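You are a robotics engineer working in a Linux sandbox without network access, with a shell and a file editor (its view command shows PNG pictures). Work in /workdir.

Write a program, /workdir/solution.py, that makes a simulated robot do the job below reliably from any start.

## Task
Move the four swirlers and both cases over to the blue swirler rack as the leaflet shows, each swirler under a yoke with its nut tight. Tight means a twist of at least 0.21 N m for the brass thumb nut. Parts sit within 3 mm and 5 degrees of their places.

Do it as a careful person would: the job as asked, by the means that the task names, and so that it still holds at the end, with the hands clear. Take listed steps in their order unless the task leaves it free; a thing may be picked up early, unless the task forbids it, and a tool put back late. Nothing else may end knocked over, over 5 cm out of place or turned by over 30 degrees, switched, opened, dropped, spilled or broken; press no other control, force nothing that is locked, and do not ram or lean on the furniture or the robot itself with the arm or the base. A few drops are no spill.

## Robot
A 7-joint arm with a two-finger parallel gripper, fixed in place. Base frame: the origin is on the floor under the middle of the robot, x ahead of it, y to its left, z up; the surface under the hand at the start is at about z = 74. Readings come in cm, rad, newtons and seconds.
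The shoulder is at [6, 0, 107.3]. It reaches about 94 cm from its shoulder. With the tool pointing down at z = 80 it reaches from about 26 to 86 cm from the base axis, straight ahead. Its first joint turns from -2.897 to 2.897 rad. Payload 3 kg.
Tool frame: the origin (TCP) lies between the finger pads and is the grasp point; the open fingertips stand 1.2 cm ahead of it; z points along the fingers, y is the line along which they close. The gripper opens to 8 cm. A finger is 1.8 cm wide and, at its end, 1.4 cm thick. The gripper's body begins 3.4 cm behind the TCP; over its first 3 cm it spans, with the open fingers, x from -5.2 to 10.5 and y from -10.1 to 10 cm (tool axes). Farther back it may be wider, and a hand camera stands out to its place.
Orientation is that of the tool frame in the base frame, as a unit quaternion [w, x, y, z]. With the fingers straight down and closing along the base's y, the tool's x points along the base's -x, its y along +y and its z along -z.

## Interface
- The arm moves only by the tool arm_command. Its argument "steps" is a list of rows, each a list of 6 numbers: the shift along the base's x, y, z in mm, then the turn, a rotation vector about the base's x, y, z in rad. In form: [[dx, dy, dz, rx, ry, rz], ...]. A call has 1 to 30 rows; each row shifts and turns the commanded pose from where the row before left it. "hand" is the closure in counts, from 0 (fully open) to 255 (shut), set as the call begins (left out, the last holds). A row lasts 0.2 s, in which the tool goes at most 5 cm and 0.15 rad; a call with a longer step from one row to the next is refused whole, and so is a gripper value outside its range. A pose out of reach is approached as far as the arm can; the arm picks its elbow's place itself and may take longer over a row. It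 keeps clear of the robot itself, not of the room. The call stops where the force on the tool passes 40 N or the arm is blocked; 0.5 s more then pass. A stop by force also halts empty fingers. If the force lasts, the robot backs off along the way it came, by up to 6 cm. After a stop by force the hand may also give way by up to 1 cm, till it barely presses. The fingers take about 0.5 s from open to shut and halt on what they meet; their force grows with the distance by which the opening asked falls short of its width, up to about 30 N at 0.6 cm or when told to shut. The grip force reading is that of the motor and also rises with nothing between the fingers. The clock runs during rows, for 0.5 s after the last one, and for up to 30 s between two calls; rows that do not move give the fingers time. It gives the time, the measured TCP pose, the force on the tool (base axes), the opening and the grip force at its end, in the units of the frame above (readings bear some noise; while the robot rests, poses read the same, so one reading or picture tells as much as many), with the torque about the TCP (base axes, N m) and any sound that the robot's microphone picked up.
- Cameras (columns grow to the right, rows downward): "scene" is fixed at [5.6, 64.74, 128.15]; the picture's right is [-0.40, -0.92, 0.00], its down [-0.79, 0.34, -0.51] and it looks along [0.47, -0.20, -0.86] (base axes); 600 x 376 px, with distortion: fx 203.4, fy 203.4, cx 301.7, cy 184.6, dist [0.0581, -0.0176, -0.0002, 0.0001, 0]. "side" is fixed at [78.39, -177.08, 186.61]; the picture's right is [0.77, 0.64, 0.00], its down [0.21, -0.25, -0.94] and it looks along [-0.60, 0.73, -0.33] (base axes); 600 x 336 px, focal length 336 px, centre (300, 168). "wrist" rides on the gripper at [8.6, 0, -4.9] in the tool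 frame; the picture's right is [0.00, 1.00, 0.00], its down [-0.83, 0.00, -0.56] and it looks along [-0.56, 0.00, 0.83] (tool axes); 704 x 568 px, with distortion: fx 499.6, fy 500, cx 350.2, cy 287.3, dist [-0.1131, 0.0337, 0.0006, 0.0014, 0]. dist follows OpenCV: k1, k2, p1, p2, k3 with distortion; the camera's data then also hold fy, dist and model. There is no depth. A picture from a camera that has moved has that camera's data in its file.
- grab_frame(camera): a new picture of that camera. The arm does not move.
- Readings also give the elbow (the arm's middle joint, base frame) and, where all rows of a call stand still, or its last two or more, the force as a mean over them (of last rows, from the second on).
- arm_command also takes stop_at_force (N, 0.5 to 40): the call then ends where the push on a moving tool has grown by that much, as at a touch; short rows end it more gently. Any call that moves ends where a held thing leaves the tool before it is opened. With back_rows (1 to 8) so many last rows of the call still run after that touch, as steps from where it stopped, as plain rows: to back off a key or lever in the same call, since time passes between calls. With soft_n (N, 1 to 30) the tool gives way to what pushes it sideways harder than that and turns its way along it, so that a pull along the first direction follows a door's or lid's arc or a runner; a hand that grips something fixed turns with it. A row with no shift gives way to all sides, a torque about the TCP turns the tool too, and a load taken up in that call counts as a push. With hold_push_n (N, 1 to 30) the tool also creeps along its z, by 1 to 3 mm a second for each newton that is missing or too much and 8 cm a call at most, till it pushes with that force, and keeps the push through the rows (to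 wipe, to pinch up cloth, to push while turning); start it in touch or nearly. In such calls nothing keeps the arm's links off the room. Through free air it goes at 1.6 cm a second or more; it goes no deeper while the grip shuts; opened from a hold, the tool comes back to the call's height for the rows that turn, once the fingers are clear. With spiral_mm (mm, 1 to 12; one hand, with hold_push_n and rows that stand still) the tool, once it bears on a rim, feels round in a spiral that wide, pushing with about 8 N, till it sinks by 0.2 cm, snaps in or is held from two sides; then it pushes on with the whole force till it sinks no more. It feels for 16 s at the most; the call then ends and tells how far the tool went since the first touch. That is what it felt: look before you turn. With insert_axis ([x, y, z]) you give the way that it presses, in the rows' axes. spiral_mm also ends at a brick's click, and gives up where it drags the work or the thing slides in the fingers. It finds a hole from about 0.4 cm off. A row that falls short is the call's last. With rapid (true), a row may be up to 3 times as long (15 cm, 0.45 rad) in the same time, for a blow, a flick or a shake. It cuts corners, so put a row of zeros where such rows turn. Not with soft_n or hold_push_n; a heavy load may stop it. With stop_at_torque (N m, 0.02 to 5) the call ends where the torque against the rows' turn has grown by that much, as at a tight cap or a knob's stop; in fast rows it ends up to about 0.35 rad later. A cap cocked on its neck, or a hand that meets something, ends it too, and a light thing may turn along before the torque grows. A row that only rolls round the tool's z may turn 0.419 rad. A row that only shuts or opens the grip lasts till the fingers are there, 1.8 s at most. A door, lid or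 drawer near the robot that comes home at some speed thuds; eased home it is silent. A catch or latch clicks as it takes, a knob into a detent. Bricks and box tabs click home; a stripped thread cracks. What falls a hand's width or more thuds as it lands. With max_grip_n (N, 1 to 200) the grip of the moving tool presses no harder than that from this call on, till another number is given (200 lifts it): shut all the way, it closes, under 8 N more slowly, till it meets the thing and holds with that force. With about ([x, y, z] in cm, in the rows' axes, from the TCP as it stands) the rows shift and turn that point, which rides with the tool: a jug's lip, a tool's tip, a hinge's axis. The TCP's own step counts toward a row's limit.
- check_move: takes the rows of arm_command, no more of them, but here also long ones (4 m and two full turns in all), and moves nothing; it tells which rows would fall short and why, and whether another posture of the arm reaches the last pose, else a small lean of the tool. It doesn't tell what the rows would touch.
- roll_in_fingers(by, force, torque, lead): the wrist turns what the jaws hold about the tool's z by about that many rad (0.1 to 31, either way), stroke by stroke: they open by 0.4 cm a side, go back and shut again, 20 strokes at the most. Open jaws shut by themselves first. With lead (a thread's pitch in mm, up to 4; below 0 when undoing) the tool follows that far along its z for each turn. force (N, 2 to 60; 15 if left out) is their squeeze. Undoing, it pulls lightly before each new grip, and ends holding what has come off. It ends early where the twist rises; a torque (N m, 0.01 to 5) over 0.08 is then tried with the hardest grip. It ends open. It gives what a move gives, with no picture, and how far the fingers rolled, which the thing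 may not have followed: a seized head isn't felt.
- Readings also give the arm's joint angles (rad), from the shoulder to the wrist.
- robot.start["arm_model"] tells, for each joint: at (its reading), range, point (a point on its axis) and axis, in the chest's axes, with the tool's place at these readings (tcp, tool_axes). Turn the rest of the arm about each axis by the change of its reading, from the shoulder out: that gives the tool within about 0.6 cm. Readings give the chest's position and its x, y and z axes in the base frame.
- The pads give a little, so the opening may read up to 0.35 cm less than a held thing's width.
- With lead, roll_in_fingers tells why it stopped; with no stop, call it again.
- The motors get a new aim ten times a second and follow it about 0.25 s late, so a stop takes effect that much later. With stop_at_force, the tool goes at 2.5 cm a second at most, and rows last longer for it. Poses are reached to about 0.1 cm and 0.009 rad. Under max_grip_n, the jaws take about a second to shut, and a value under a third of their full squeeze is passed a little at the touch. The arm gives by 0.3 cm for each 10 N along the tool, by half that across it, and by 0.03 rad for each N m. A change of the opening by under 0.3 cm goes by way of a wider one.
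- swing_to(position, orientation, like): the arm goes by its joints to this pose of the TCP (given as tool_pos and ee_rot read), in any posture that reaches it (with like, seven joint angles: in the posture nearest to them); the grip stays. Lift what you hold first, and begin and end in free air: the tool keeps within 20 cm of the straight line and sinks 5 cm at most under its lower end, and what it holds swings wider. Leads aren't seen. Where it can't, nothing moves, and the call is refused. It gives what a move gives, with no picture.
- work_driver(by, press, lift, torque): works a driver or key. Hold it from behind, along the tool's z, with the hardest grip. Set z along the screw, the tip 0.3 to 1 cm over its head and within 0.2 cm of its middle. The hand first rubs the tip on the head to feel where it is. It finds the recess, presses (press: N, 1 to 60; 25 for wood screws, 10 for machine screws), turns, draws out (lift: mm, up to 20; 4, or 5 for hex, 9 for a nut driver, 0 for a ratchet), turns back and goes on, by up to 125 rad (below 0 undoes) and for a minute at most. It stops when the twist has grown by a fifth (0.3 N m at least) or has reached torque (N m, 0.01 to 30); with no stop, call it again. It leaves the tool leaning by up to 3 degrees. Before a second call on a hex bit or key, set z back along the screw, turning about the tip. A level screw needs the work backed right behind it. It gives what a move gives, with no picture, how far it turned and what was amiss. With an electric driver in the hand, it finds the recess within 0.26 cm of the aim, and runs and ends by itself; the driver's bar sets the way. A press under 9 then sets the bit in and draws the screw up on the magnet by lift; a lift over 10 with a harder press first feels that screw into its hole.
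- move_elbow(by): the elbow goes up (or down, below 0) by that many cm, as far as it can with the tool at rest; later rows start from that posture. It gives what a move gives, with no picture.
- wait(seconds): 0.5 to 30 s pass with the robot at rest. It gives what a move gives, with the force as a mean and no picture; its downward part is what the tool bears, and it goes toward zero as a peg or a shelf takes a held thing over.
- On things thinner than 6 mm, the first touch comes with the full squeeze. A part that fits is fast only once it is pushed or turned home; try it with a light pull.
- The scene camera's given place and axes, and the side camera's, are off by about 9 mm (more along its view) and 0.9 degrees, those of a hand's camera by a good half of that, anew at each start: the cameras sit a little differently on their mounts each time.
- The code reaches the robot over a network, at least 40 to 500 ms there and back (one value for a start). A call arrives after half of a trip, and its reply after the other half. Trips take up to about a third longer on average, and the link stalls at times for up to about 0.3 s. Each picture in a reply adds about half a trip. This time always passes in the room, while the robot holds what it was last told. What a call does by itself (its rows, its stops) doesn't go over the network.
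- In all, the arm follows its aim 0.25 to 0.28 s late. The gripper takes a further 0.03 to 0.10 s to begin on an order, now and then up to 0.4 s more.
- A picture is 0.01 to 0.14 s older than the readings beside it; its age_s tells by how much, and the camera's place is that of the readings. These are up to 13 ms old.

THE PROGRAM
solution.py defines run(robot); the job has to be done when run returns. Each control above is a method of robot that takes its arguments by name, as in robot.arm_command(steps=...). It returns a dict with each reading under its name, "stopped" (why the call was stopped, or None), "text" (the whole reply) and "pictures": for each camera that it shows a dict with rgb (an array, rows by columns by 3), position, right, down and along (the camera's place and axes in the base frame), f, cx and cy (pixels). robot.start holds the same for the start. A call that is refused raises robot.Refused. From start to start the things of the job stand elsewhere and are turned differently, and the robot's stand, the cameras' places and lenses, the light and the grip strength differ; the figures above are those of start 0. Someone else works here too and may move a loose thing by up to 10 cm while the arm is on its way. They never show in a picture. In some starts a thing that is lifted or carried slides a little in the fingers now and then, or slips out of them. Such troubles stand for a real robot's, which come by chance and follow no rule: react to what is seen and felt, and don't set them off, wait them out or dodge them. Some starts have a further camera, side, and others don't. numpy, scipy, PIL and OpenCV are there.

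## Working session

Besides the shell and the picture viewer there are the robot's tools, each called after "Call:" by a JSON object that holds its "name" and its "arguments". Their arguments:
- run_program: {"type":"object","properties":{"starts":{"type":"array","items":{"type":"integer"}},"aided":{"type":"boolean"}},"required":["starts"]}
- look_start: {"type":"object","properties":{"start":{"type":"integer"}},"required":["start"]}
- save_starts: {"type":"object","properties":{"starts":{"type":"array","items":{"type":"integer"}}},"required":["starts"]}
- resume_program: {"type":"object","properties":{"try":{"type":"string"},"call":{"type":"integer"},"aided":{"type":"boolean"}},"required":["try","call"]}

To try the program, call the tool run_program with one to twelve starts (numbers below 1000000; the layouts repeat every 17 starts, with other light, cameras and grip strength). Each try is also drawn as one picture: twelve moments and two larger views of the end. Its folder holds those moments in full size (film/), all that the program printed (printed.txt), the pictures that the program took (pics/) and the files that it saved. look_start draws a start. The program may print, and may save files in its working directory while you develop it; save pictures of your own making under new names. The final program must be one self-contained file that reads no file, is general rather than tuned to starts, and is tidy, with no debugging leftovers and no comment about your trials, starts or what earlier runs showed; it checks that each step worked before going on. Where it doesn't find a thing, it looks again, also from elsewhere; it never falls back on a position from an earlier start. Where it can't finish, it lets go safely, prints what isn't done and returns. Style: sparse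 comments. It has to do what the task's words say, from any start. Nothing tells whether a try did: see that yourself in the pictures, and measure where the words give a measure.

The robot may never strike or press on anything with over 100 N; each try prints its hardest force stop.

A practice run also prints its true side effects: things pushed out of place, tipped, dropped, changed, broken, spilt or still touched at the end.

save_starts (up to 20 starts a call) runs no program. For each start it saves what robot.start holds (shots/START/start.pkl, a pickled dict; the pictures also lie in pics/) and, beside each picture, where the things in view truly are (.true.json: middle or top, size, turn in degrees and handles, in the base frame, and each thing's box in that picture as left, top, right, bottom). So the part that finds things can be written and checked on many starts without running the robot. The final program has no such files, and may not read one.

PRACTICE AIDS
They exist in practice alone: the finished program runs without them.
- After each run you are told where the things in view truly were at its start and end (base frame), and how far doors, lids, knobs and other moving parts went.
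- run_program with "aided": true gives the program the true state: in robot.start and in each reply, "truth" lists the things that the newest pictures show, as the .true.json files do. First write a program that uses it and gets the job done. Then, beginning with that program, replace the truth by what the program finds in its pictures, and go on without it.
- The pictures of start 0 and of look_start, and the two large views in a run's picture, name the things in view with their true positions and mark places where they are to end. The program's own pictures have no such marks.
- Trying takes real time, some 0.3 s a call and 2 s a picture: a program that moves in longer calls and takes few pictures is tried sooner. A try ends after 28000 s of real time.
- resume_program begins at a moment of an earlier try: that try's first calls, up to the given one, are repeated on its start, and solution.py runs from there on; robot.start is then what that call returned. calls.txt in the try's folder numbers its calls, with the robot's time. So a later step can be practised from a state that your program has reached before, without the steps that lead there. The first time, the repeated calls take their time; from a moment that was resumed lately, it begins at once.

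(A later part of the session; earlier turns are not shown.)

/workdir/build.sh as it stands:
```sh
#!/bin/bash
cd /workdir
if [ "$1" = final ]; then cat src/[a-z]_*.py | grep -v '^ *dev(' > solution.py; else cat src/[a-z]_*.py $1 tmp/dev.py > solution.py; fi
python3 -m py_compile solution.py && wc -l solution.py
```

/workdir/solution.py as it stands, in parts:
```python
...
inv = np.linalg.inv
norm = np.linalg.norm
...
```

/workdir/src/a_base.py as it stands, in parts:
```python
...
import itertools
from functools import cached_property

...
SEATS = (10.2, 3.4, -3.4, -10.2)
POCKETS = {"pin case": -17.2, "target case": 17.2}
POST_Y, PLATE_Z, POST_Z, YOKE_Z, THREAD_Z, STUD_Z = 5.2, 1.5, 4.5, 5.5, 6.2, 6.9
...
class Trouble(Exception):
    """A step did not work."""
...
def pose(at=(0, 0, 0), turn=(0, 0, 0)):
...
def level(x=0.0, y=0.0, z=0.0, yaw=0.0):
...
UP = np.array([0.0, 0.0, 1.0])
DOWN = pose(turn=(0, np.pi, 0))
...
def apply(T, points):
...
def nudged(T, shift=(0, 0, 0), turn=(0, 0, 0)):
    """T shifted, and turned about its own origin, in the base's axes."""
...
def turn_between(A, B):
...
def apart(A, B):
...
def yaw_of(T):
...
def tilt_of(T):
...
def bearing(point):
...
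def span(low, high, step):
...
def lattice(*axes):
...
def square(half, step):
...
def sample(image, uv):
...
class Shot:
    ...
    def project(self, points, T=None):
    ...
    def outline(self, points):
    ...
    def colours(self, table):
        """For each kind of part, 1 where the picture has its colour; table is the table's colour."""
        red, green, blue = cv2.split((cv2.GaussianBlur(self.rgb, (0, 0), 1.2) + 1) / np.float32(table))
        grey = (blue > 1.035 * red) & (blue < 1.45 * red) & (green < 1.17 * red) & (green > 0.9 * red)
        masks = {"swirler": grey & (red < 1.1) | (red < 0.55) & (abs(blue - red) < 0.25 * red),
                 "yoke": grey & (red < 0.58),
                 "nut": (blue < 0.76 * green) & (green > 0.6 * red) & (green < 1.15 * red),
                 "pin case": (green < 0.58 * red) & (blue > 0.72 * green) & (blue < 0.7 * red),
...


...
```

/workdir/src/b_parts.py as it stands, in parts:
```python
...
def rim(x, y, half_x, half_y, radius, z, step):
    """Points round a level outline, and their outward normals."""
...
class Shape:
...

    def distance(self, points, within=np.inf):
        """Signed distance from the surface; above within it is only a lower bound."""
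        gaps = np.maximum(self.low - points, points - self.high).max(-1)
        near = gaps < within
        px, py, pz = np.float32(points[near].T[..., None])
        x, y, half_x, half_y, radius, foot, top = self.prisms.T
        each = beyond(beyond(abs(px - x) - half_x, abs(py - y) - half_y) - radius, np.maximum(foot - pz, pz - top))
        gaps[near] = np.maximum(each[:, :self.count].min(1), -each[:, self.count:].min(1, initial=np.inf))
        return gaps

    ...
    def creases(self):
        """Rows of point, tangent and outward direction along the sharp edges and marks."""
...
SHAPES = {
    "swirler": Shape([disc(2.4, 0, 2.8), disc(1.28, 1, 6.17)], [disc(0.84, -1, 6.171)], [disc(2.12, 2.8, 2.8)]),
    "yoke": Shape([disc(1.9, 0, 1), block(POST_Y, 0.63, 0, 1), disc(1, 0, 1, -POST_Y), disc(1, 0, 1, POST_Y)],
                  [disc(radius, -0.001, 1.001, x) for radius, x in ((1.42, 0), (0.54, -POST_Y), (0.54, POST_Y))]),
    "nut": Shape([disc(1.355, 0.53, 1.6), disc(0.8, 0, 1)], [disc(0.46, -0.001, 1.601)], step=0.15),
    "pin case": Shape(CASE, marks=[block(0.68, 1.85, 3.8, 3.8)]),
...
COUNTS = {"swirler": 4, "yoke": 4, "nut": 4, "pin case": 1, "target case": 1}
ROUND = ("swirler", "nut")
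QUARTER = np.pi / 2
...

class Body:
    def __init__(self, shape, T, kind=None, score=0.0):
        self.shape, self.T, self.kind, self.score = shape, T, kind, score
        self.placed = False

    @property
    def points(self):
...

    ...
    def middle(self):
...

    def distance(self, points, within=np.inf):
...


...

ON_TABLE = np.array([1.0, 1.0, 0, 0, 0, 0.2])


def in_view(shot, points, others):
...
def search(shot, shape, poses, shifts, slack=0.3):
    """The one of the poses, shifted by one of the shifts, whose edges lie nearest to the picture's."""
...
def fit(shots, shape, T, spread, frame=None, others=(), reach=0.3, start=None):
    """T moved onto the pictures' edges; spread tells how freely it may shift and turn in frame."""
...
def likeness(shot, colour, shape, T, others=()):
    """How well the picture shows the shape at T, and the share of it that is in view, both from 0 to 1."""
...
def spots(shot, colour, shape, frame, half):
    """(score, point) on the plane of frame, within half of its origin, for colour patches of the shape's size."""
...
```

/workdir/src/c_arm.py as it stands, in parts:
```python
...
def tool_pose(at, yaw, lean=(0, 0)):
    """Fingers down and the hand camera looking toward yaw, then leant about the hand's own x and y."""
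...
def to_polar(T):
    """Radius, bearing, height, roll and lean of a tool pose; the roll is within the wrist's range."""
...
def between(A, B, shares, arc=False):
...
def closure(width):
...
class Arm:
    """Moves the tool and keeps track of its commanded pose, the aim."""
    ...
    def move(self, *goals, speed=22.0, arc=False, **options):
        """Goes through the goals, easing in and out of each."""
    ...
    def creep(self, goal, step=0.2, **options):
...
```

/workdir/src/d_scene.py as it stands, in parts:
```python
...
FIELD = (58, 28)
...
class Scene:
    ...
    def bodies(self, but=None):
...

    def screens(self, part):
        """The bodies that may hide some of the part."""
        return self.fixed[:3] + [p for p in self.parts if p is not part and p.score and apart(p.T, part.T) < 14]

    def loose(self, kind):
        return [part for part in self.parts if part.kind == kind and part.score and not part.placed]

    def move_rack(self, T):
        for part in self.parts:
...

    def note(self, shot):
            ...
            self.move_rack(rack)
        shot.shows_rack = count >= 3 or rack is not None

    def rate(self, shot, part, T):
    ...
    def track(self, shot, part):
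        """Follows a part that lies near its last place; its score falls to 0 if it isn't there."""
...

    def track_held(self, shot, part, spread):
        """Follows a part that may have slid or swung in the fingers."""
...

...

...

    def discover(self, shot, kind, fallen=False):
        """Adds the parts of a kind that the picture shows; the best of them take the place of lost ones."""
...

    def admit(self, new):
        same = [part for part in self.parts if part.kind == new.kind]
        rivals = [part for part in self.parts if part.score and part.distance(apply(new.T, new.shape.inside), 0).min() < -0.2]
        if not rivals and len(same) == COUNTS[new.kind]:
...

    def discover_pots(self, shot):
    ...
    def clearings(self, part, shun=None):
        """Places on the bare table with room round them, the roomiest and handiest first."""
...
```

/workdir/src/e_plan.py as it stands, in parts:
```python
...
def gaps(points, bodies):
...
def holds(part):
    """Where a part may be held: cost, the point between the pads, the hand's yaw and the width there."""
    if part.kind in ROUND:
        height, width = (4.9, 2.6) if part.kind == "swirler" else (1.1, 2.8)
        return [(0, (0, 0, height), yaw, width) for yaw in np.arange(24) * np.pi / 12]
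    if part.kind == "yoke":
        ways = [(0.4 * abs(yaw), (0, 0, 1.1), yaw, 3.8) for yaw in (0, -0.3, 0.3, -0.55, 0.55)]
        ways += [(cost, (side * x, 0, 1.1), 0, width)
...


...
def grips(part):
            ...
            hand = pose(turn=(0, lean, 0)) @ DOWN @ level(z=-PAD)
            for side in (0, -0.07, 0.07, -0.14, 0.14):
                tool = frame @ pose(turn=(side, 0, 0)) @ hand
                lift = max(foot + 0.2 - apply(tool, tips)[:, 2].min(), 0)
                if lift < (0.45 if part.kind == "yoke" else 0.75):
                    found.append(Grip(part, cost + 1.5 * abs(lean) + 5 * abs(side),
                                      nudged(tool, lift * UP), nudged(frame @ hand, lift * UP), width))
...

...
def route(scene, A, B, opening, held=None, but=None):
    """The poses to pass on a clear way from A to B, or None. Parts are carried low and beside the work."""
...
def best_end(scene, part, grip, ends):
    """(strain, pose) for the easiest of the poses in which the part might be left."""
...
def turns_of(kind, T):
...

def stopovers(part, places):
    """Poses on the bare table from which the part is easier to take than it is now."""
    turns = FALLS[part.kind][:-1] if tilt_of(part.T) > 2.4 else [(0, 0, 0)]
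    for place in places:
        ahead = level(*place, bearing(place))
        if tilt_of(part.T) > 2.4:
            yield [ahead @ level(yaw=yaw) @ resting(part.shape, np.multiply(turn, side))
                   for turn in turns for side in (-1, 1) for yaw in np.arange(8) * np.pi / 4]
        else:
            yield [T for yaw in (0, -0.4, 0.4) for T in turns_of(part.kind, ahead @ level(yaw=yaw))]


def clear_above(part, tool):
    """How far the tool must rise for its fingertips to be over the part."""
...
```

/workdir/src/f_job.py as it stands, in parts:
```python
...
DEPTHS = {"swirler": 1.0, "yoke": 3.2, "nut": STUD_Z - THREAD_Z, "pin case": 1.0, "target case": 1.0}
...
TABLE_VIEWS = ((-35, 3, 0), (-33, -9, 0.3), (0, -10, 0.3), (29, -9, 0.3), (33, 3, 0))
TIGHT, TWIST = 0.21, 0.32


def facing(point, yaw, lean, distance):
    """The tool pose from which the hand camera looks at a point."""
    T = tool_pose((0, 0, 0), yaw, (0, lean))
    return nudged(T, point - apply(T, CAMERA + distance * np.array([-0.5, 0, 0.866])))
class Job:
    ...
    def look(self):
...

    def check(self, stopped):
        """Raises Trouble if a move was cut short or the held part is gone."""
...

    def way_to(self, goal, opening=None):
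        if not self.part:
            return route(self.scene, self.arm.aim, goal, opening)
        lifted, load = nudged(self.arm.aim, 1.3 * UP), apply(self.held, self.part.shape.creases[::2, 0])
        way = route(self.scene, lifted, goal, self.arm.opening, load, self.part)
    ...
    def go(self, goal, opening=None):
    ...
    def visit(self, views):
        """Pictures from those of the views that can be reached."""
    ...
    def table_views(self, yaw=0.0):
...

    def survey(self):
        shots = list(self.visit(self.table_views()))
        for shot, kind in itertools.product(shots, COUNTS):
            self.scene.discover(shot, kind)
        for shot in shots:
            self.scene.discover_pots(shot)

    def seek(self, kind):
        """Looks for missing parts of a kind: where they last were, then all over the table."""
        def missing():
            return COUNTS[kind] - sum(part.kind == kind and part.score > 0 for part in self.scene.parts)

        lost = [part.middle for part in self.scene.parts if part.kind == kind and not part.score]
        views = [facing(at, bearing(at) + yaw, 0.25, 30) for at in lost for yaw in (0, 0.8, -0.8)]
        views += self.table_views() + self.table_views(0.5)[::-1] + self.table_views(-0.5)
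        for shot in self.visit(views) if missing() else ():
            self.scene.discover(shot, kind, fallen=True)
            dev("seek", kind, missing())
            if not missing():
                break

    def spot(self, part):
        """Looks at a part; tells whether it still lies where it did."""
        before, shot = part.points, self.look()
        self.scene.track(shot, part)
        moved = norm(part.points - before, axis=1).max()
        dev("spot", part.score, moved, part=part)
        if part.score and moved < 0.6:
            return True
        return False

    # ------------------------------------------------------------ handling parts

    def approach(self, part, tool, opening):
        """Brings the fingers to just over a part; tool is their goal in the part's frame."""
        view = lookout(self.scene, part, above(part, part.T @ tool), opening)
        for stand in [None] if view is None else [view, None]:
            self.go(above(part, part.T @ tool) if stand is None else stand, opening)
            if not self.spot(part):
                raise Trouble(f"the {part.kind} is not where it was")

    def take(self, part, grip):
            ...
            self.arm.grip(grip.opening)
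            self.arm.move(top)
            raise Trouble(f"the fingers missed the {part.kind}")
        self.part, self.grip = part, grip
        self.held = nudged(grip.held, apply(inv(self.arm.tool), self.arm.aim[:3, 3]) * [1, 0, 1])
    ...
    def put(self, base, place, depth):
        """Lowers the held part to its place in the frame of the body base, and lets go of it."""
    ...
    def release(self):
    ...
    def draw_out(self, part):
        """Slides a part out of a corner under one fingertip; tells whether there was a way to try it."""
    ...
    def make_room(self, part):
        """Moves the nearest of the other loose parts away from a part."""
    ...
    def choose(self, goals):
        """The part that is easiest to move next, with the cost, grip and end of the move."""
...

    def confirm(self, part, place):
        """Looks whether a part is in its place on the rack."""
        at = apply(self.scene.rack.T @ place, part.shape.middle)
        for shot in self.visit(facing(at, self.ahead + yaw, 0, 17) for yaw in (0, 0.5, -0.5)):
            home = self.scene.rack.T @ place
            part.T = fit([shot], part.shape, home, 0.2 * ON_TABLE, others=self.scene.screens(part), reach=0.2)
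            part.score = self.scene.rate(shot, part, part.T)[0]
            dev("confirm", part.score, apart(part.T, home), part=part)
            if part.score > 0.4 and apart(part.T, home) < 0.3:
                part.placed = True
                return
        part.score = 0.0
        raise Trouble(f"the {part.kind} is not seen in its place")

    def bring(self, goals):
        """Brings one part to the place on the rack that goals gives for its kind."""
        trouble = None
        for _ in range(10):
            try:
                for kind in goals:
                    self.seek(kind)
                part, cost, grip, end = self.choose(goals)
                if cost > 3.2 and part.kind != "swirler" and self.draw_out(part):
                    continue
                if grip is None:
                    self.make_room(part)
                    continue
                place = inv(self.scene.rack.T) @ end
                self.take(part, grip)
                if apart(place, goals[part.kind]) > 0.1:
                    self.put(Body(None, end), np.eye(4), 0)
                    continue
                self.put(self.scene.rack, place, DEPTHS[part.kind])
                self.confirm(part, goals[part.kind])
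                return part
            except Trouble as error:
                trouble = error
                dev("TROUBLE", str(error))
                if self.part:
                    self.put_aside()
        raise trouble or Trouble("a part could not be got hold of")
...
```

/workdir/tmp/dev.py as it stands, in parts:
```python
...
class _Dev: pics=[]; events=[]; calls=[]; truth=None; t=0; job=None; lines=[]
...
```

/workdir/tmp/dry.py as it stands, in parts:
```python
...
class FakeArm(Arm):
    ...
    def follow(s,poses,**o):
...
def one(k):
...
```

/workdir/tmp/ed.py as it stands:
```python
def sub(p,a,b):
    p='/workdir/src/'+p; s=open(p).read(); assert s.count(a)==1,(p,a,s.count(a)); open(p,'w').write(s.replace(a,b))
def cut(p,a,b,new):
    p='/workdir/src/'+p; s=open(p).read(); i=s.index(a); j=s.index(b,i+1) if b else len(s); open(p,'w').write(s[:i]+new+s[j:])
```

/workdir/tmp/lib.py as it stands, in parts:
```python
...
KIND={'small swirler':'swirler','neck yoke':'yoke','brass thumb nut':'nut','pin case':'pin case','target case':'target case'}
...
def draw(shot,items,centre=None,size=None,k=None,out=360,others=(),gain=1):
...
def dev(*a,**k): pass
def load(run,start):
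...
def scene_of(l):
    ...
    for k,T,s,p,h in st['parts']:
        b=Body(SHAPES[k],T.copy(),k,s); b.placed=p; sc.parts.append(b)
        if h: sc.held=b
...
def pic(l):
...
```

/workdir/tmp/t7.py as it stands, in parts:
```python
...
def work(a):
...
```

```bash
cd /workdir; cp -r src tmp/src_bak1; cat > tmp/e1.py <<'E'
exec(open('/workdir/tmp/ed.py').read())
sub('b_parts.py','''    def distance(self, points, within=np.inf):
        return self.shape.distance(apply(inv(self.T), points), within)
''','''    def distance(self, points, within=np.inf):
        return self.shape.distance(apply(inv(self.T), points), within)

    def silhouette(self, shot):
        return np.max([shot.outline(apply(self.T, np.r_[rim(*plan, foot, 1)[0], rim(*plan, top, 1)[0]]))
                       for *plan, foot, top in self.shape.prisms[:self.shape.count]], axis=0)
''')
sub('b_parts.py','''ON_TABLE = np.array([1.0, 1.0, 0, 0, 0, 0.2])
''','''ON_TABLE = np.array([1.0, 1.0, 0, 0, 0, 0.2])
ANYHOW = np.array([0.5, 0.5, 0.5, 0.2, 0.2, 0.2])
''')
open('/workdir/src/b_parts.py','a').write('''

def fill(cells, worth, shape):
    """Distinct poses in which the shape takes in the most worth from a grid of cells, the best first."""
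    def rated(at, turns):
        index = (points @ turns.as_matrix().transpose(0, 2, 1) + at[:, None] - cells[0]) / step + 0.5
        return worth[tuple(np.clip(index, 0, np.subtract(worth.shape, 1)).astype(int).T)].mean(0)

    random, step = np.random.default_rng(0), norm(cells[1] - cells[0])
    points = random.permutation(np.r_[shape.inside, shape.creases[::4, 0] - 0.15 * shape.creases[::4, 2]])[:160] - shape.middle
    chances = np.maximum(worth.ravel() - 0.3, 1e-6) ** 2
    turns = Rotation.from_quat(random.normal(size=(20000, 4)))
    at = random.choice(cells, 20000, p=chances / chances.sum()) - turns.apply(random.choice(points, 20000))
    best = np.argsort(-rated(at, turns))[:120]
    for spread in np.geomspace(1, 0.1, 12):
        shifts, twists = spread * random.normal(size=(2, 4800, 3)) * (np.arange(4800)[:, None] % 40 > 0)
        at, turns = at[best.repeat(40)] + 0.6 * shifts, Rotation.from_rotvec(0.35 * twists) * turns[best.repeat(40)]
        scores = rated(at, turns)
        best = scores.reshape(120, 40).argmax(1) + 40 * np.arange(120)
    found = []
    for i in sorted(best[scores[best] > 0.2], key=lambda i: -scores[i]):
        T = pose(at[i], turns[i].as_rotvec()) @ pose(-shape.middle)
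        if all(shape.distance(apply(inv(other) @ T, shape.creases[:, 0])).max() > 0.3 for other in found):
            found.append(T)
    return found
''')
sub('d_scene.py','''        shot.shows_rack = count >= 3 or rack is not None
''','')
sub('d_scene.py','''    def admit(self, new):''','''    def evidence(self, shot, kind):
        """1 where a picture has a kind's colour and nothing known explains that, -1 where it lacks it."""
        known = np.max([body.silhouette(shot) for body in [self.leaflet, *self.pots, *self.found()]], axis=0)
        open_view = shot.free > cv2.dilate(known, np.ones((5, 5), np.uint8))
        return np.where(open_view, 2 * shot.tints[kind] - 1, 0.25 * shot.tints[kind] * shot.free)

    def locate(self, shots, kind, near):
        """Adds a part that has fallen near a point, however it lies, from pictures taken all round it."""
        shape, axes = SHAPES[kind], (span(-12, 12, 0.3), span(-12, 12, 0.3), span(-0.6, 12, 0.3))
        cells = lattice(*axes) + [*near[:2], self.z]
        taken = np.min([body.distance(cells, 0) for body in self.fixed + self.pots + self.found()]
                       + [cells[:, 2] - self.z], axis=0) < -0.1
        worth = np.mean([sample(self.evidence(shot, kind), shot.project(cells)) for shot in shots], axis=0) - 3 * taken
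        found = []
        for T in fill(cells, worth.reshape([len(axis) for axis in axes]), shape)[:8]:
            part = Body(shape, T, kind)
            for reach in (0.6, 0.3):
                part.T = fit(shots, shape, part.T, ANYHOW, pose(part.middle), self.screens(part), reach)
            scores, seen = np.transpose([self.rate(shot, part, part.T) for shot in shots])
            part.score = scores @ seen / max(seen.sum(), 1.5)
            found.append(part)
        return found

    def admit(self, new):''')
sub('d_scene.py','''    def screens(self, part):''','''    def found(self):
        return [part for part in self.parts if part.score]

    def screens(self, part):''')
E
python3 tmp/e1.py; cat > tmp/t9.py <<'E'
exec(open('/workdir/tmp/lib.py').read())
import time
ims=[]
for a in sys.argv[1:]:
    run,st,kind,ps=a.split(':'); D=load(run,st); ps=[int(p) for p in ps.split(',')]
    sc=scene_of(D['pics'][ps[0]]); S=[pic(D['pics'][p]) for p in ps]
    lost=[p for p in sc.parts if p.kind==kind and not p.score][0]
    t0=time.time(); F=sc.locate(S,kind,lost.middle); print(a,'time',round(time.time()-t0,1))
    for f in F: print('  ',round(f.score,2),f.middle,round(np.degrees(tilt_of(f.T))))
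    b=max(F,key=lambda f:f.score)
    print('  true',[t for t in D['pics'][ps[0]]['truth'] if KIND.get(t['name'])==kind and norm(t['centre']-b.middle)<4])
    ims+=[draw(s,[(b.shape,b.T)],out=300,others=sc.screens(b),gain=0.7) for s in S[:3]]
cv2.imwrite('/workdir/tmp/o.png',np.vstack([np.hstack(ims[i:i+6]) for i in range(0,len(ims),6)]))
E
export OMP_NUM_THREADS=1 OPENBLAS_NUM_THREADS=1; python3 tmp/t9.py 015:0:yoke:35,36,37 015:6:swirler:30,31,32
```

```text
015:0:yoke:35,36,37 time 2.6
   0.91 [37.654 27.941 76.454] 160
   0.91 [37.654 27.941 76.456] 20
   0.91 [37.654 27.941 76.456] 20
   0.91 [37.654 27.941 76.456] 20
   0.91 [37.654 27.941 76.456] 160
   0.91 [37.654 27.941 76.455] 20
   0.91 [37.654 27.941 76.455] 160
   0.91 [37.654 27.941 76.456] 20
  true [{'name': 'neck yoke', 'centre': [37.6, 28.0, 76.4], 'size': [3.8, 12.4, 1.0], 'yaw': 111.0, 'tilt': 20, 'foot_top_z': [73.8, 79.0]}]
015:6:swirler:30,31,32 time 2.5
   0.27 [33.704 53.098 80.468] 23
   0.34 [33.929 52.903 81.026] 23
   0.28 [33.708 53.076 80.564] 22
   0.3 [33.708 53.083 80.551] 22
   0.23 [33.7   53.71  79.886] 14
   0.22 [33.669 53.779 79.455] 15
   0.27 [33.706 53.093 80.541] 22
   0.28 [33.711 53.107 80.514] 22
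  true [{'name': 'small swirler', 'centre': [35.0, 53.1, 79.4], 'size': [4.8, 4.8, 6.2], 'yaw': 71.0, 'tilt': 46, 'foot_top_z': [74.8, 84.0]}]
```

View /workdir/tmp/o.png

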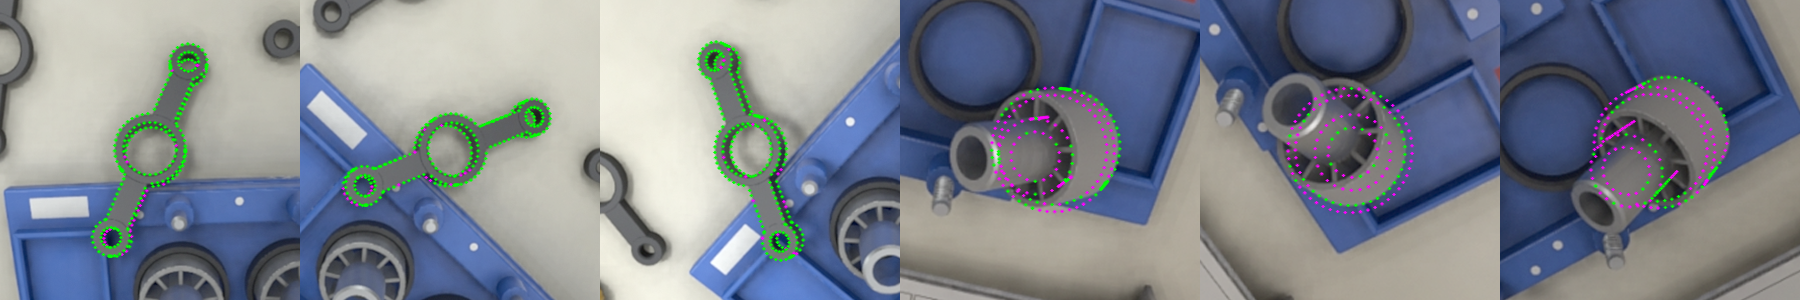

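```bash
cd /workdir; cat > tmp/t10.py <<'E'
exec(open('/workdir/tmp/lib.py').read())
run,st,kind,ps=sys.argv[1].split(':'); D=load(run,st); ps=[int(p) for p in ps.split(',')]
sc=scene_of(D['pics'][ps[0]]); S=[pic(D['pics'][p]) for p in ps]
print([p.middle for p in sc.parts if not p.score], sc.table)
cv2.imwrite('/workdir/tmp/o.png',np.hstack([cv2.resize(127+127*sc.evidence(s,kind),None,fx=.6,fy=.6) for s in S]))
E
python3 tmp/t10.py 015:6:swirler:30,31,32
```

```text
[array([34.983, 49.333, 77.112])] [127.928 122.41  110.   ][ WARN:0@0.456] global loadsave.cpp:1063 imwrite_ Unsupported depth image for selected encoder is fallbacked to CV_8U.
```

View /workdir/tmp/o.png

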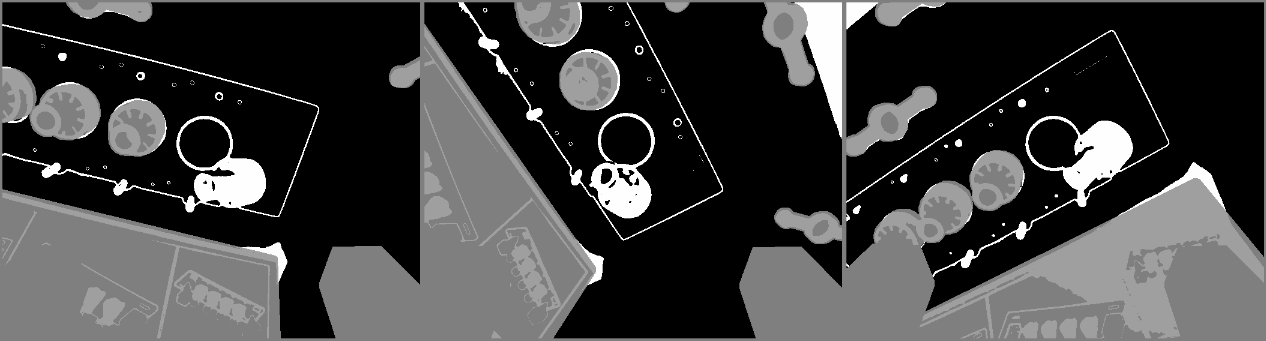

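```bash
cd /workdir; cat > tmp/e1.py <<'E'
exec(open('/workdir/tmp/ed.py').read())
sub('b_parts.py','.max() > 0.3 for other in found)','.max() > 0.25 * shape.high[1] for other in found)')
sub('d_scene.py','''        return np.where(open_view, 2 * shot.tints[kind] - 1, 0.25 * shot.tints[kind] * shot.free)''','''        colour = cv2.morphologyEx(shot.tints[kind], cv2.MORPH_CLOSE, np.ones((9, 9), np.uint8))
        return np.where(open_view, 2 * colour - 1, 0.25 * colour * shot.free)''')
sub('d_scene.py','shape)[:8]','shape)[:12]')
sub('a_base.py','"swirler": grey & (red < 1.1) |','"swirler": grey |')
E
python3 tmp/e1.py; export OMP_NUM_THREADS=1 OPENBLAS_NUM_THREADS=1; python3 tmp/t9.py 015:0:yoke:35,36,37 015:6:swirler:30,31,32
```

```text
015:0:yoke:35,36,37 time 3.7
   0.91 [37.654 27.941 76.456] 20
   0.91 [37.654 27.941 76.456] 160
   0.91 [37.654 27.941 76.456] 20
   0.91 [37.654 27.941 76.455] 160
   0.91 [37.654 27.941 76.456] 160
   0.91 [37.654 27.941 76.456] 160
   0.91 [37.654 27.941 76.456] 20
   0.91 [37.654 27.941 76.456] 160
   0.91 [37.654 27.941 76.456] 20
   0.91 [37.654 27.941 76.456] 160
   0.91 [37.654 27.941 76.454] 160
   0.91 [37.654 27.941 76.455] 160
  true [{'name': 'neck yoke', 'centre': [37.6, 28.0, 76.4], 'size': [3.8, 12.4, 1.0], 'yaw': 111.0, 'tilt': 20, 'foot_top_z': [73.8, 79.0]}]
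015:6:swirler:30,31,32 time 3.0
   0.24 [33.712 53.74  79.269] 18
   0.37 [34.165 53.148 80.426] 24
   0.23 [33.579 53.603 80.086] 15
   0.32 [34.028 53.248 80.49 ] 21
   0.27 [33.7  53.08 80.55] 22
   0.27 [33.862 53.521 80.243] 16
   0.88 [34.958 53.018 79.454] 46
   0.38 [34.215 53.064 80.492] 27
   0.38 [34.317 53.058 80.859] 24
   0.23 [33.68  53.361 80.232] 20
   0.89 [34.958 53.019 79.451] 46
   0.22 [33.685 53.764 79.526] 15
  true [{'name': 'small swirler', 'centre': [35.0, 53.1, 79.4], 'size': [4.8, 4.8, 6.2], 'yaw': 71.0, 'tilt': 46, 'foot_top_z': [74.8, 84.0]}]
```

```bash
cd /workdir; cat > tmp/e1.py <<'E'
exec(open('/workdir/tmp/ed.py').read())
sub('a_base.py','"swirler": grey |','"swirler": grey & (red < 1.1) |')
cut('b_parts.py','FALLS = ','class Body','\n\n')
cut('d_scene.py','    def discover(self','    def evidence','''    def discover(self, shot, kind):
        """Adds the parts of a kind that the picture shows standing on the table."""
        shape = SHAPES[kind]
        colour = shot.tints[kind] * shot.free * (1 - self.leaflet.silhouette(shot))
        yaws = [0] if kind in ROUND else np.arange(0, np.pi, np.pi / 30)
        shifts = square(1.25, 0.25) if shape.high[2] < 2 else square(2.7, 0.3)
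        for _, spot in spots(shot, colour, shape, self.frame, FIELD):
            cost, T = search(shot, shape, [level(*spot, yaw) for yaw in yaws], shifts)
            if cost < 0.7:
                T = fit([shot], shape, T, ON_TABLE)
                score, seen = likeness(shot, shot.tints[kind], shape, T, self.fixed[:3])
                self.admit(Body(shape, T, kind, score * min(seen + 0.1, 1)))

''')
cut('d_scene.py','        found = []\n        for T in fill','    def admit','''        tries = [self.settle(shots, Body(shape, T, kind))
                 for T in fill(cells, worth.reshape([len(axis) for axis in axes]), shape)[:14]]
        for part in sorted(tries, key=lambda part: -part.score)[:1]:
            dev("locate", len(shots), part.score, sorted([p.score for p in tries])[::-2], part=part)
            self.admit(part)

    def settle(self, shots, part):
        """Fits a roughly known part to several pictures, and rates it."""
        if part.kind not in ROUND and tilt_of(part.T) > 1.9:
            part.T = part.T @ pose(2 * part.shape.middle, (np.pi, 0, 0))
        for reach in (0.6, 0.3):
            part.T = fit(shots, part.shape, part.T, ANYHOW, pose(part.middle), self.screens(part), reach)
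        if tilt_of(part.T) < 0.1 and abs(part.points[:, 2].max() - self.z - part.shape.high[2]) < 0.25:
            flat = level(*part.middle[:2], self.z, yaw_of(part.T))
            part.T = fit(shots, part.shape, flat, ON_TABLE, others=self.screens(part))
        scores, seen = np.transpose([self.rate(shot, part, part.T) for shot in shots])
        part.score = scores @ seen / max(seen.sum(), 1.5)
        return part

''')
sub('d_scene.py','''    def admit(self, new):
''','''    def admit(self, new):
        """Takes in a part that is seen surely enough, in place of a lost one or of those that it overlaps."""
''')
sub('d_scene.py','''    def move_rack(self''','''    def missing(self, kind):
        return COUNTS[kind] - sum(part.kind == kind for part in self.found())

    def move_rack(self''')
sub('d_scene.py','[p for p in self.parts if p is not part and p.score and apart','[p for p in self.found() if p is not part and apart')
sub('d_scene.py','[part for part in self.parts if part.kind == kind and part.score and not part.placed]','[part for part in self.found() if part.kind == kind and not part.placed]')
sub('d_scene.py','[part for part in self.parts if part.score and part.distance','[part for part in self.found() if part.distance')
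cut('e_plan.py','def stopovers','def clear_above','''def stopovers(part, places):
    """Poses on the bare table from which the part is easier to take; an overturned nut first goes on its side."""
    for place in places:
        ahead = level(*place, bearing(place))
        if part.kind == "nut" and tilt_of(part.T) > 1.9:
            ends = [ahead @ level(yaw=yaw) @ pose((0, 0, 1.4), (0, QUARTER, 0)) for yaw in np.arange(8) * np.pi / 4]
        else:
            ends = [ahead @ level(yaw=yaw) for yaw in (0, -0.4, 0.4)]
        yield [T for end in ends for T in turns_of(part.kind, end)]


''')
sub('e_plan.py','''if lift < (0.45 if part.kind == "yoke" else 0.75):''','''if lift < (0.45 if part.kind == "yoke" else 0.75 if tilt_of(part.T) < 2 else 1):''')
sub('e_plan.py','''    if part.kind in ROUND:
        height, width = (4.9, 2.6) if part.kind == "swirler" else (1.1, 2.8)
        return [(0, (0, 0, height), yaw, width) for yaw in np.arange(24) * np.pi / 12]
''','''    if part.kind in ROUND:
        height, width = (4.9, 2.6) if part.kind == "swirler" else (1.1, 2.8)
        slope = np.arctan2(part.T[2, 1], part.T[2, 0])
        return [(0, (0, 0, height), slope + yaw, width) for yaw in np.arange(24) * np.pi / 12]
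''')
sub('e_plan.py','''cost + 1.5 * abs(lean) + 5 * abs(side),''','''cost + 1.5 * slant + 5 * abs(side),''')
sub('e_plan.py','''            for side in (0, -0.07, 0.07, -0.14, 0.14):
''','''            slant = (tilt_of(frame @ hand @ DOWN) + tilt_of(inv(part.T) @ frame @ hand @ DOWN)) / 2
            for side in (0, -0.07, 0.07, -0.14, 0.14):
''')
cut('f_job.py','TIGHT, TWIST','\n\ndef facing','''# Views round a spot: yaw, lean.
SPOT_VIEWS = ((0, 0.5), (1.3, 0), (0, -0.15), (-1.3, 0), (-0.7, 0.25), (0.7, 0.25), (2.2, 0.15))
# The hand's swing to either side on a nut, and the twists to try on it in N m, all well over the 0.21 asked for.
SWING, TWISTS = 0.6, (0.32, 0.32, 0.3, 0.28, 0.26)
''')
cut('f_job.py','        lifted, load =','    def go(','''        load = apply(self.held, self.part.shape.creases[::2, 0])
        lifts = [nudged(self.arm.aim, rise * UP) for rise in span(1.3, 5.3, 1)]
        free = gaps(np.array([apply(T, load) for T in lifts]), self.scene.bodies(self.part)) > 0.5
        way = route(self.scene, lifts[free.argmax()], goal, self.arm.opening, load, self.part)
        return way and [lifts[free.argmax()]] + way

''')
cut('f_job.py','    def survey(self','    # ------------------------------------------------------------ handling','''    def survey(self):
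        shots = list(self.visit(self.table_views()))
        for shot, kind in itertools.product(shots, COUNTS):
            self.scene.discover(shot, kind)
        for shot in shots:
            self.scene.discover_pots(shot)
        for kind in COUNTS:
            self.seek(kind)

    def circle(self, kind, spots):
        """Looks from all sides at spots near which a part may lie, until none of its kind is missing."""
        for spot in spots:
            shots, views = [], [facing(spot, bearing(spot) + yaw, lean, 27) for yaw, lean in SPOT_VIEWS]
            for shot in self.visit(views * bool(self.scene.missing(kind))):
                shots.append(shot)
                if len(shots) > 2:
                    self.scene.locate(shots, kind, spot)
                if not self.scene.missing(kind):
                    return

    def seek(self, kind):
        """Looks for missing parts of a kind: where they last were, then all over the table."""
        scene = self.scene
        self.circle(kind, [part.middle for part in scene.parts if part.kind == kind and not part.score])
        for yaw in (0.5, -0.5):
            patches = []
            for shot in self.visit(self.table_views(yaw) * bool(scene.missing(kind))):
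                scene.discover(shot, kind)
                dev("seek", kind, scene.missing(kind))
                if not scene.missing(kind):
                    return
                patches += spots(shot, np.float32(scene.evidence(shot, kind) > 0.5), SHAPES[kind], scene.frame, FIELD)
            self.circle(kind, [spot for _, spot in sorted(patches, key=lambda patch: -patch[0])[:2]])

    def spot(self, part):
        """Looks at a part; tells whether it still lies where it did."""
        before = part.points
        self.scene.track(self.look(), part)
        dev("spot", part.score, norm(part.points - before, axis=1).max(), part=part)
        return part.score > 0 and norm(part.points - before, axis=1).max() < 0.6

''')
sub('f_job.py','''            self.arm.move(top)
''','''            self.arm.move(top)
            part.score = 0.0
''')
cut('f_job.py','    def confirm(self',None,'''    def confirm(self, part, place):
        """Looks whether a part is in its place on the rack."""
        at = apply(self.scene.rack.T @ place, part.shape.middle)
        for shot in self.visit(facing(at, self.ahead + yaw, 0, 17) for yaw in (0, 0.5, -0.5)):
            if self.scene.in_place(shot, part, place):
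                return
        part.score = 0.0
        raise Trouble(f"the {part.kind} is not seen in its place")

    def advance(self, goals):
        """Makes one move toward one of the goals; returns the part if that has brought it to its place."""
        for kind, place in goals.items():
            self.seek(kind)
            for part in self.scene.loose(kind):
                if Body(part.shape, self.scene.rack.T @ place).distance(part.points).max() < 0.25:
                    return part
        part, cost, grip, end = self.choose(goals)
        if cost > 3.2 and part.kind != "swirler" and self.draw_out(part):
            return None
        if grip is None:
            return self.make_room(part)
        place = inv(self.scene.rack.T) @ end
        self.take(part, grip)
        if apart(place, goals[part.kind]) > 0.1:
            return self.put(Body(None, end), np.eye(4), 0)
        self.put(self.scene.rack, place, DEPTHS[part.kind])
        return part

    def bring(self, goals):
        """Brings one part to the place on the rack that goals gives for its kind."""
        troubles = []
        for _ in range(25):
            try:
                if part := self.advance(goals):
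                    self.confirm(part, goals[part.kind])
                    return part
            except Trouble as trouble:
                dev("TROUBLE", str(trouble))
                troubles.append(str(trouble))
                if troubles.count(str(trouble)) > 3:
                    raise
                self.put_aside()
        raise Trouble(f"no {' or '.join(goals)} could be brought to its place")

    def put_aside(self):
        """Sets down what the fingers hold: on a free spot of the table if there is a way to one."""
        if not self.part:
            return
        self.held = self.grip.held
        for ends in stopovers(self.part, self.scene.clearings(self.part)):
            cost, end = best_end(self.scene, self.part, self.grip, ends)
            if cost < np.inf and (way := self.way_to(nudged(end @ inv(self.held), 3 * UP))):
                self.arm.move(*way, speed=16)
                break
        drop = apply(self.arm.aim @ self.held, self.part.shape.creases[:, 0])[:, 2].min() - self.scene.z
        if not self.dropped():
            self.arm.creep(nudged(self.arm.aim, -drop * UP), 0.3, stop_at_force=10)
            self.release()

    def tighten(self, nut, x):
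        """Runs a nut down its stud, stroke by stroke, and twists it tight."""
        def at(swing, z=7.0):
            return tool_pose(apply(self.scene.rack.T, (x, POST_Y, z)), self.ahead + swing)

        def stroke(step, torque):
            arm.follow([arm.aim] + between(arm.aim, at(SWING), span(0, 1, 1 / 3)[1:]), hand=closure(3.6))
            if step < 0.1:
                arm.grip(0)
            stopped = arm.follow([at(-swing) for swing in span(-SWING, SWING, step)], hand=255, stop_at_torque=torque)
            dev("stroke" if step > 0.1 else "twist", torque, to_polar(arm.tool)[3] - to_polar(at(SWING))[3], arm.opening, arm.reading["moment"][2], arm.force, stopped and stopped[:50])
            if abs(arm.opening - 2.7) > 0.35:
                raise Trouble("the nut is not between the fingers")
            return "torque" in (stopped or "")

        arm = self.arm
        self.go(at(SWING, 10), 3.8)
        try:
            self.check(arm.creep(at(SWING), 0.35, stop_at_force=6))
            seated = any(stroke(0.4, 0.12) for _ in range(60))
            if not (seated and any(stroke(0.035, twist) for twist in TWISTS)):
                raise Trouble("the nut did not come tight")
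        finally:
            arm.grip(3.8)
            arm.creep(nudged(arm.aim, 3 * UP), 0.6)
        self.confirm(nut, level(x, POST_Y, YOKE_Z))

    def fasten(self, x):
        """Puts a nut on a stud and tightens it."""
        nut = self.bring({"nut": level(x, POST_Y, THREAD_Z)})
        try:
            self.tighten(nut, x)
        except Trouble as trouble:
            dev("TROUBLE", str(trouble))
            self.overview()
            self.tighten(nut, x)

    def overview(self):
        views = (facing(apply(self.scene.rack.T, (x, 0, 4)), self.ahead, 0.15, 26) for x in (-8, 8))
        return list(self.visit(views))

    def inspect(self):
        """Looks whether every part has stayed in its place."""
        shots = self.overview()
        for part in self.scene.parts:
            place = part.place
            if not any(self.scene.in_place(shot, part, place) for shot in shots):
                self.confirm(part, place)

    def steps(self):
        """The leaflet's steps in their order, each with its name."""
        def case():
            del pockets[self.bring(pockets).kind]

        pockets = {kind: level(x, 0, PLATE_Z, QUARTER) for kind, x in POCKETS.items()}
        seats = list(enumerate(SEATS, 1))
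        return ([("finding the rack", self.find_rack), ("finding the parts", self.survey)]
                + [(f"swirler {n}", partial(self.bring, {"swirler": level(x, 0, PLATE_Z)})) for n, x in seats]
                + [(f"yoke {n}", partial(self.bring, {"yoke": level(x, 0, POST_Z, QUARTER)})) for n, x in seats]
                + [(f"nut {n}", partial(self.fasten, x)) for n, x in seats]
                + [("case 1", case), ("case 2", case), ("the last check", self.inspect)])

    def withdraw(self):
        """Lets go, and takes the hand up and away from the work."""
        self.put_aside()
        if self.scene:
            rest = tool_pose(apply(self.scene.rack.T, (0, -8, 26)), self.ahead)
            self.arm.move(*self.way_to(rest, self.arm.opening) or [nudged(self.arm.aim, 4 * UP)])


def run(robot):
    job = Job(robot)
    steps = job.steps()
    try:
        while steps:
            steps[0][1]()
            del steps[0]
    except (Trouble, robot.Refused) as trouble:
        print(f"Stopped: {trouble}. Not done: {', '.join(name for name, _ in steps)}.")
    else:
        print("All parts are in their places and the nuts are tight.")
    job.withdraw()
''')
cut('f_job.py','    def check(self','    def way_to','''    def dropped(self):
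        """Whether the held part is gone; it then counts as lost, somewhere below the hand."""
        part = self.part
        if not part or self.arm.opening > 0.6:
            return False
        part.T, part.score, self.part = self.arm.tool @ self.held, 0.0, None
        part.T[2, 3] -= part.points[:, 2].min() - self.scene.z
        return True

    def check(self, stopped):
        """Raises Trouble if the held part is gone or a move was cut short."""
        if self.dropped():
            raise Trouble("a part slipped out of the fingers")
        if stopped:
            raise Trouble(stopped)

''')
sub('b_parts.py','''        self.placed = False
''','''        self.place = None

    @property
    def placed(self):
        return self.place is not None
''')
sub('d_scene.py','''    def track_held(self''','''    def in_place(self, shot, part, place):
        """Whether the picture shows a part at a place in the rack's frame; the part then counts as placed."""
        home = self.rack.T @ place
        T = fit([shot], part.shape, home, 0.2 * ON_TABLE, others=self.screens(part), reach=0.2)
        score = self.rate(shot, part, T)[0]
        part.place = None
        if score > 0.4 and apart(T, home) < 0.3 and norm(turn_between(T, home)) < 0.08:
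            part.T, part.score, part.place = T, score, place
        dev("confirm", score, apart(T, home), part=part)
        return part.placed

    def track_held(self''')
sub('a_base.py','import cached_property','import cached_property, partial')
E
python3 tmp/e1.py; sed -i 's/b.placed=p;/b.place=inv(sc.rack.T)@T if p else None;/' tmp/lib.py; cat tmp/dry.py
```

```text
exec(open('/workdir/tmp/lib.py').read())
import time,os
from multiprocessing import Pool
class FakeArm(Arm):
    def __init__(s,T): s.aim=T; s.op=8; s.reading={'contact_force':[0,0,0],'gripper_force':30,'moment':[0,0,0],'stopped':None}; s.job=None; s.rows=0
    tool=property(lambda s:s.aim); opening=property(lambda s:s.op)
    def follow(s,poses,**o):
        s.rows+=len(poses)+3
        if 'hand' in o: s.op=8*(1-o['hand']/255) or s.job.w
        s.aim=poses[-1]
        if o.get('stop_at_force')==5: s.aim=nudged(s.aim,0.35*UP); return 'stop'
        if o.get('stop_at_force')==3: s.aim=nudged(s.aim,0.5*UP); return 'stop'
        if 'stop_at_torque' in o: return 'stop'
    def reaches(s,*g): return True
class Dry(Job):
    def spot(s,p): return True
    def gauge(s,sp): return 0
    def take(s,p,g): s.w=g.width-0.1; Job.take(s,p,g)
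    def tighten(s,n,x): s.w=2.7; Job.tighten(s,n,x)
    def look(s): return None
    def way_to(s,g,o=None):
        t=time.time(); w=Job.way_to(s,g,o)
        if s.part and w and os.environ.get('WAYS') or time.time()-t>4: LOG.append(f'    way {s.part and s.part.kind} {time.time()-t:.1f}s '+' '.join(','.join(map(str,apply(inv(s.scene.rack.T),T[:3,3]).round().astype(int))) for T in w or ()))
        return w
    def seek(s,*k):
        for p in s.scene.parts:
            if not p.score: p.score=1; next(s.visit([facing(p.middle,bearing(p.middle)+y,0.25,30) for y in (0,.8,-.8)]+s.table_views()))
    def confirm(s,part,place):
        at = apply(s.scene.rack.T @ place, part.shape.middle)
        next(s.visit(facing(at, s.ahead + yaw, 0, 17) for yaw in (0, 0.5, -0.5))); part.T=s.scene.rack.T@place; part.placed=True
LOG=[]
def dev(*a,part=None):
    if a[0]=='plan' and a[1]>1: LOG.append(f"  {part.kind} {apply(inv(J.scene.rack.T),part.middle)[:2].round(0)} cost {a[1]:.2f} {None if a[2] is None else a[2][3:].round(2)} w {a[3]}")
    if a[0] in('TROUBLE','draw'): LOG.append('  '+' '.join(str(np.round(x,2)) if not isinstance(x,str) else x for x in a))
def one(k):
    global J
    LOG.clear(); t0=time.time(); sc=true_scene(layout_logs()[k]); J=j=Dry.__new__(Dry); j.scene=sc; j.part=None; j.arm=FakeArm(j.table_views()[-1]); j.arm.job=j
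    try:
        for x in SEATS: j.bring({"swirler": level(x, 0, PLATE_Z)})
        for x in SEATS: j.bring({"yoke": level(x, 0, POST_Z, QUARTER)})
        for x in SEATS: j.tighten(j.bring({"nut": level(x, POST_Y, THREAD_Z)}), x)
        pockets = {kind: level(x, 0, PLATE_Z, QUARTER) for kind, x in POCKETS.items()}
        while pockets: del pockets[j.bring(pockets).kind]
    except Trouble as e: LOG.append(f'FAILED {e}')
    return f'layout {k} {time.time()-t0:.0f}s rows {j.arm.rows}\n'+'\n'.join(dict.fromkeys(LOG))
if __name__=='__main__':
    for r in Pool(2).imap(one,[int(a) for a in sys.argv[1:]] or range(17)): print(r,flush=True)
```

```bash
cd /workdir; cat > tmp/e1.py <<'E'
exec(open('/workdir/tmp/ed.py').read())
sub('f_job.py','stroke(0.035, twist)','stroke(0.045, twist)')
sub('f_job.py','''    job.withdraw()
''','''    try:
        job.withdraw()
    except (Trouble, robot.Refused) as trouble:
        print(f"The hand is not clear of the work: {trouble}.")
''')
E
python3 tmp/e1.py; sed -i 's/part.placed=True/part.place=place/; s/if .stop_at_torque. in o: return .stop./if "stop_at_torque" in o: return "torque"/' tmp/dry.py
cat > tmp/x_drop.py <<'E'


# ---- practice only: let parts go on purpose to exercise the recovery
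_P={'swirler':0.4,'yoke':0.5,'nut':0.6,'pin case':0.6,'target case':0.6}
_move=Arm.move
def _dropping(self,*goals,**k):
    j=_Dev.job
    if j.part and k.get('speed')==16 and _Dev.armed and abs(apply(inv(j.scene.rack.T),goals[-1][:3,3])[:2]-[0,0]).max()<21 and _Dev.rng.random()<_P[j.part.kind]:
        _Dev.armed=False
        got=[]; f=self.follow; self.follow=lambda poses,**o: got.extend(poses)
        _move(self,*goals,**k); del self.follow
        uv=np.array([apply(inv(j.scene.rack.T)@T@j.held,j.part.shape.middle) for T in got])
        over=np.flatnonzero((abs(uv[:,0])<22)&(uv[:,1]>-9)&(uv[:,1]<7))
        n=_Dev.rng.choice(over[:-2]) if len(over)>2 else len(got)-1
        stopped=self.follow(got[:n+1])
        if self.opening>0.6:
            dev('DROP',j.part.kind,uv[n])
            self.grip(j.grip.width+1); self.move(nudged(self.aim,3*UP)); self.grip(0)
        return stopped
    return _move(self,*goals,**k)
Arm.move=_dropping
def run(robot):
    _Dev.rng=np.random.default_rng(int(abs(robot.start['pictures']['wrist']['rgb'].astype(int).sum())))
    job=Job(robot); job.tighten=lambda nut,x:None
    for name,step in job.steps():
        _Dev.armed=True; dev('STEP',name); step()
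    job.withdraw()
E
export OMP_NUM_THREADS=1 OPENBLAS_NUM_THREADS=1; timeout 550 python3 tmp/dry.py 5 8 9 10 12 13 14 15 16
```

```text
layout 5 42s rows 2026
  yoke [ -3. -12.] cost 2.83 [ 1.57 -0.07  0.2 ] w 3.8
  nut [27. 21.] cost 2.34 [-0.13  0.14 -0.  ] w 2.8
layout 8 37s rows 2099
  swirler [-31.  16.] cost 1.89 [2.3 0.  0.9] w 2.6
  yoke [  4. -13.] cost 1.86 [2.23 0.   0.6 ] w 3.8
layout 9 38s rows 2047
  swirler [-29.  16.] cost 1.19 [-0.94 -0.   -0.7 ] w 2.6
  yoke [  7. -14.] cost 2.07 [ 2.01 -0.    0.6 ] w 3.8
  target case [33. 22.] cost 1.18 [-0.33 -0.   -0.3 ] w 4.4
layout 10 41s rows 2123
  nut [27. 24.] cost inf None w None
  draw 0.66 [72.66  0.39 77.08 -0.13  0.   -0.4 ] [-0. -4.  0.]
layout 12 40s rows 2148
  swirler [-28.  22.] cost 3.56 [ 1.92 -0.    0.9 ] w 2.6
  yoke [ -7. -11.] cost 4.24 [ 1.65 -0.    0.6 ] w 3.8
  draw 0.01 [41.16  1.25 76.22  0.06 -0.   -0.  ] [-2.83 -2.83  0.  ]
layout 13 34s rows 2060
  swirler [-32.  16.] cost 1.19 [-0.73 -0.   -0.7 ] w 2.6
  yoke [ -7. -14.] cost 1.25 [1.7 0.  0.5] w 3.8
  nut [25. 13.] cost 2.68 [ 1.85  0.07 -0.5 ] w 2.8
layout 14 29s rows 2038
  target case [26. 17.] cost 1.76 [ 1.83  0.   -0.4 ] w 7
layout 15 40s rows 2049
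  nut [25.  8.] cost 1.12 [ 1.49 -0.14 -0.1 ] w 2.8
  target case [32.  7.] cost 1.11 [ 1.68  0.   -0.  ] w 7
layout 16 40s rows 2076
  yoke [ -6. -13.] cost 1.62 [ 1.12 -0.    0.2 ] w 3.8
  yoke [  8. -13.] cost 2.46 [ 1.55 -0.07  0.2 ] w 3.8
```

```bash
cd /workdir; ./build.sh tmp/x_drop.py
```

```text
1645 solution.py
```

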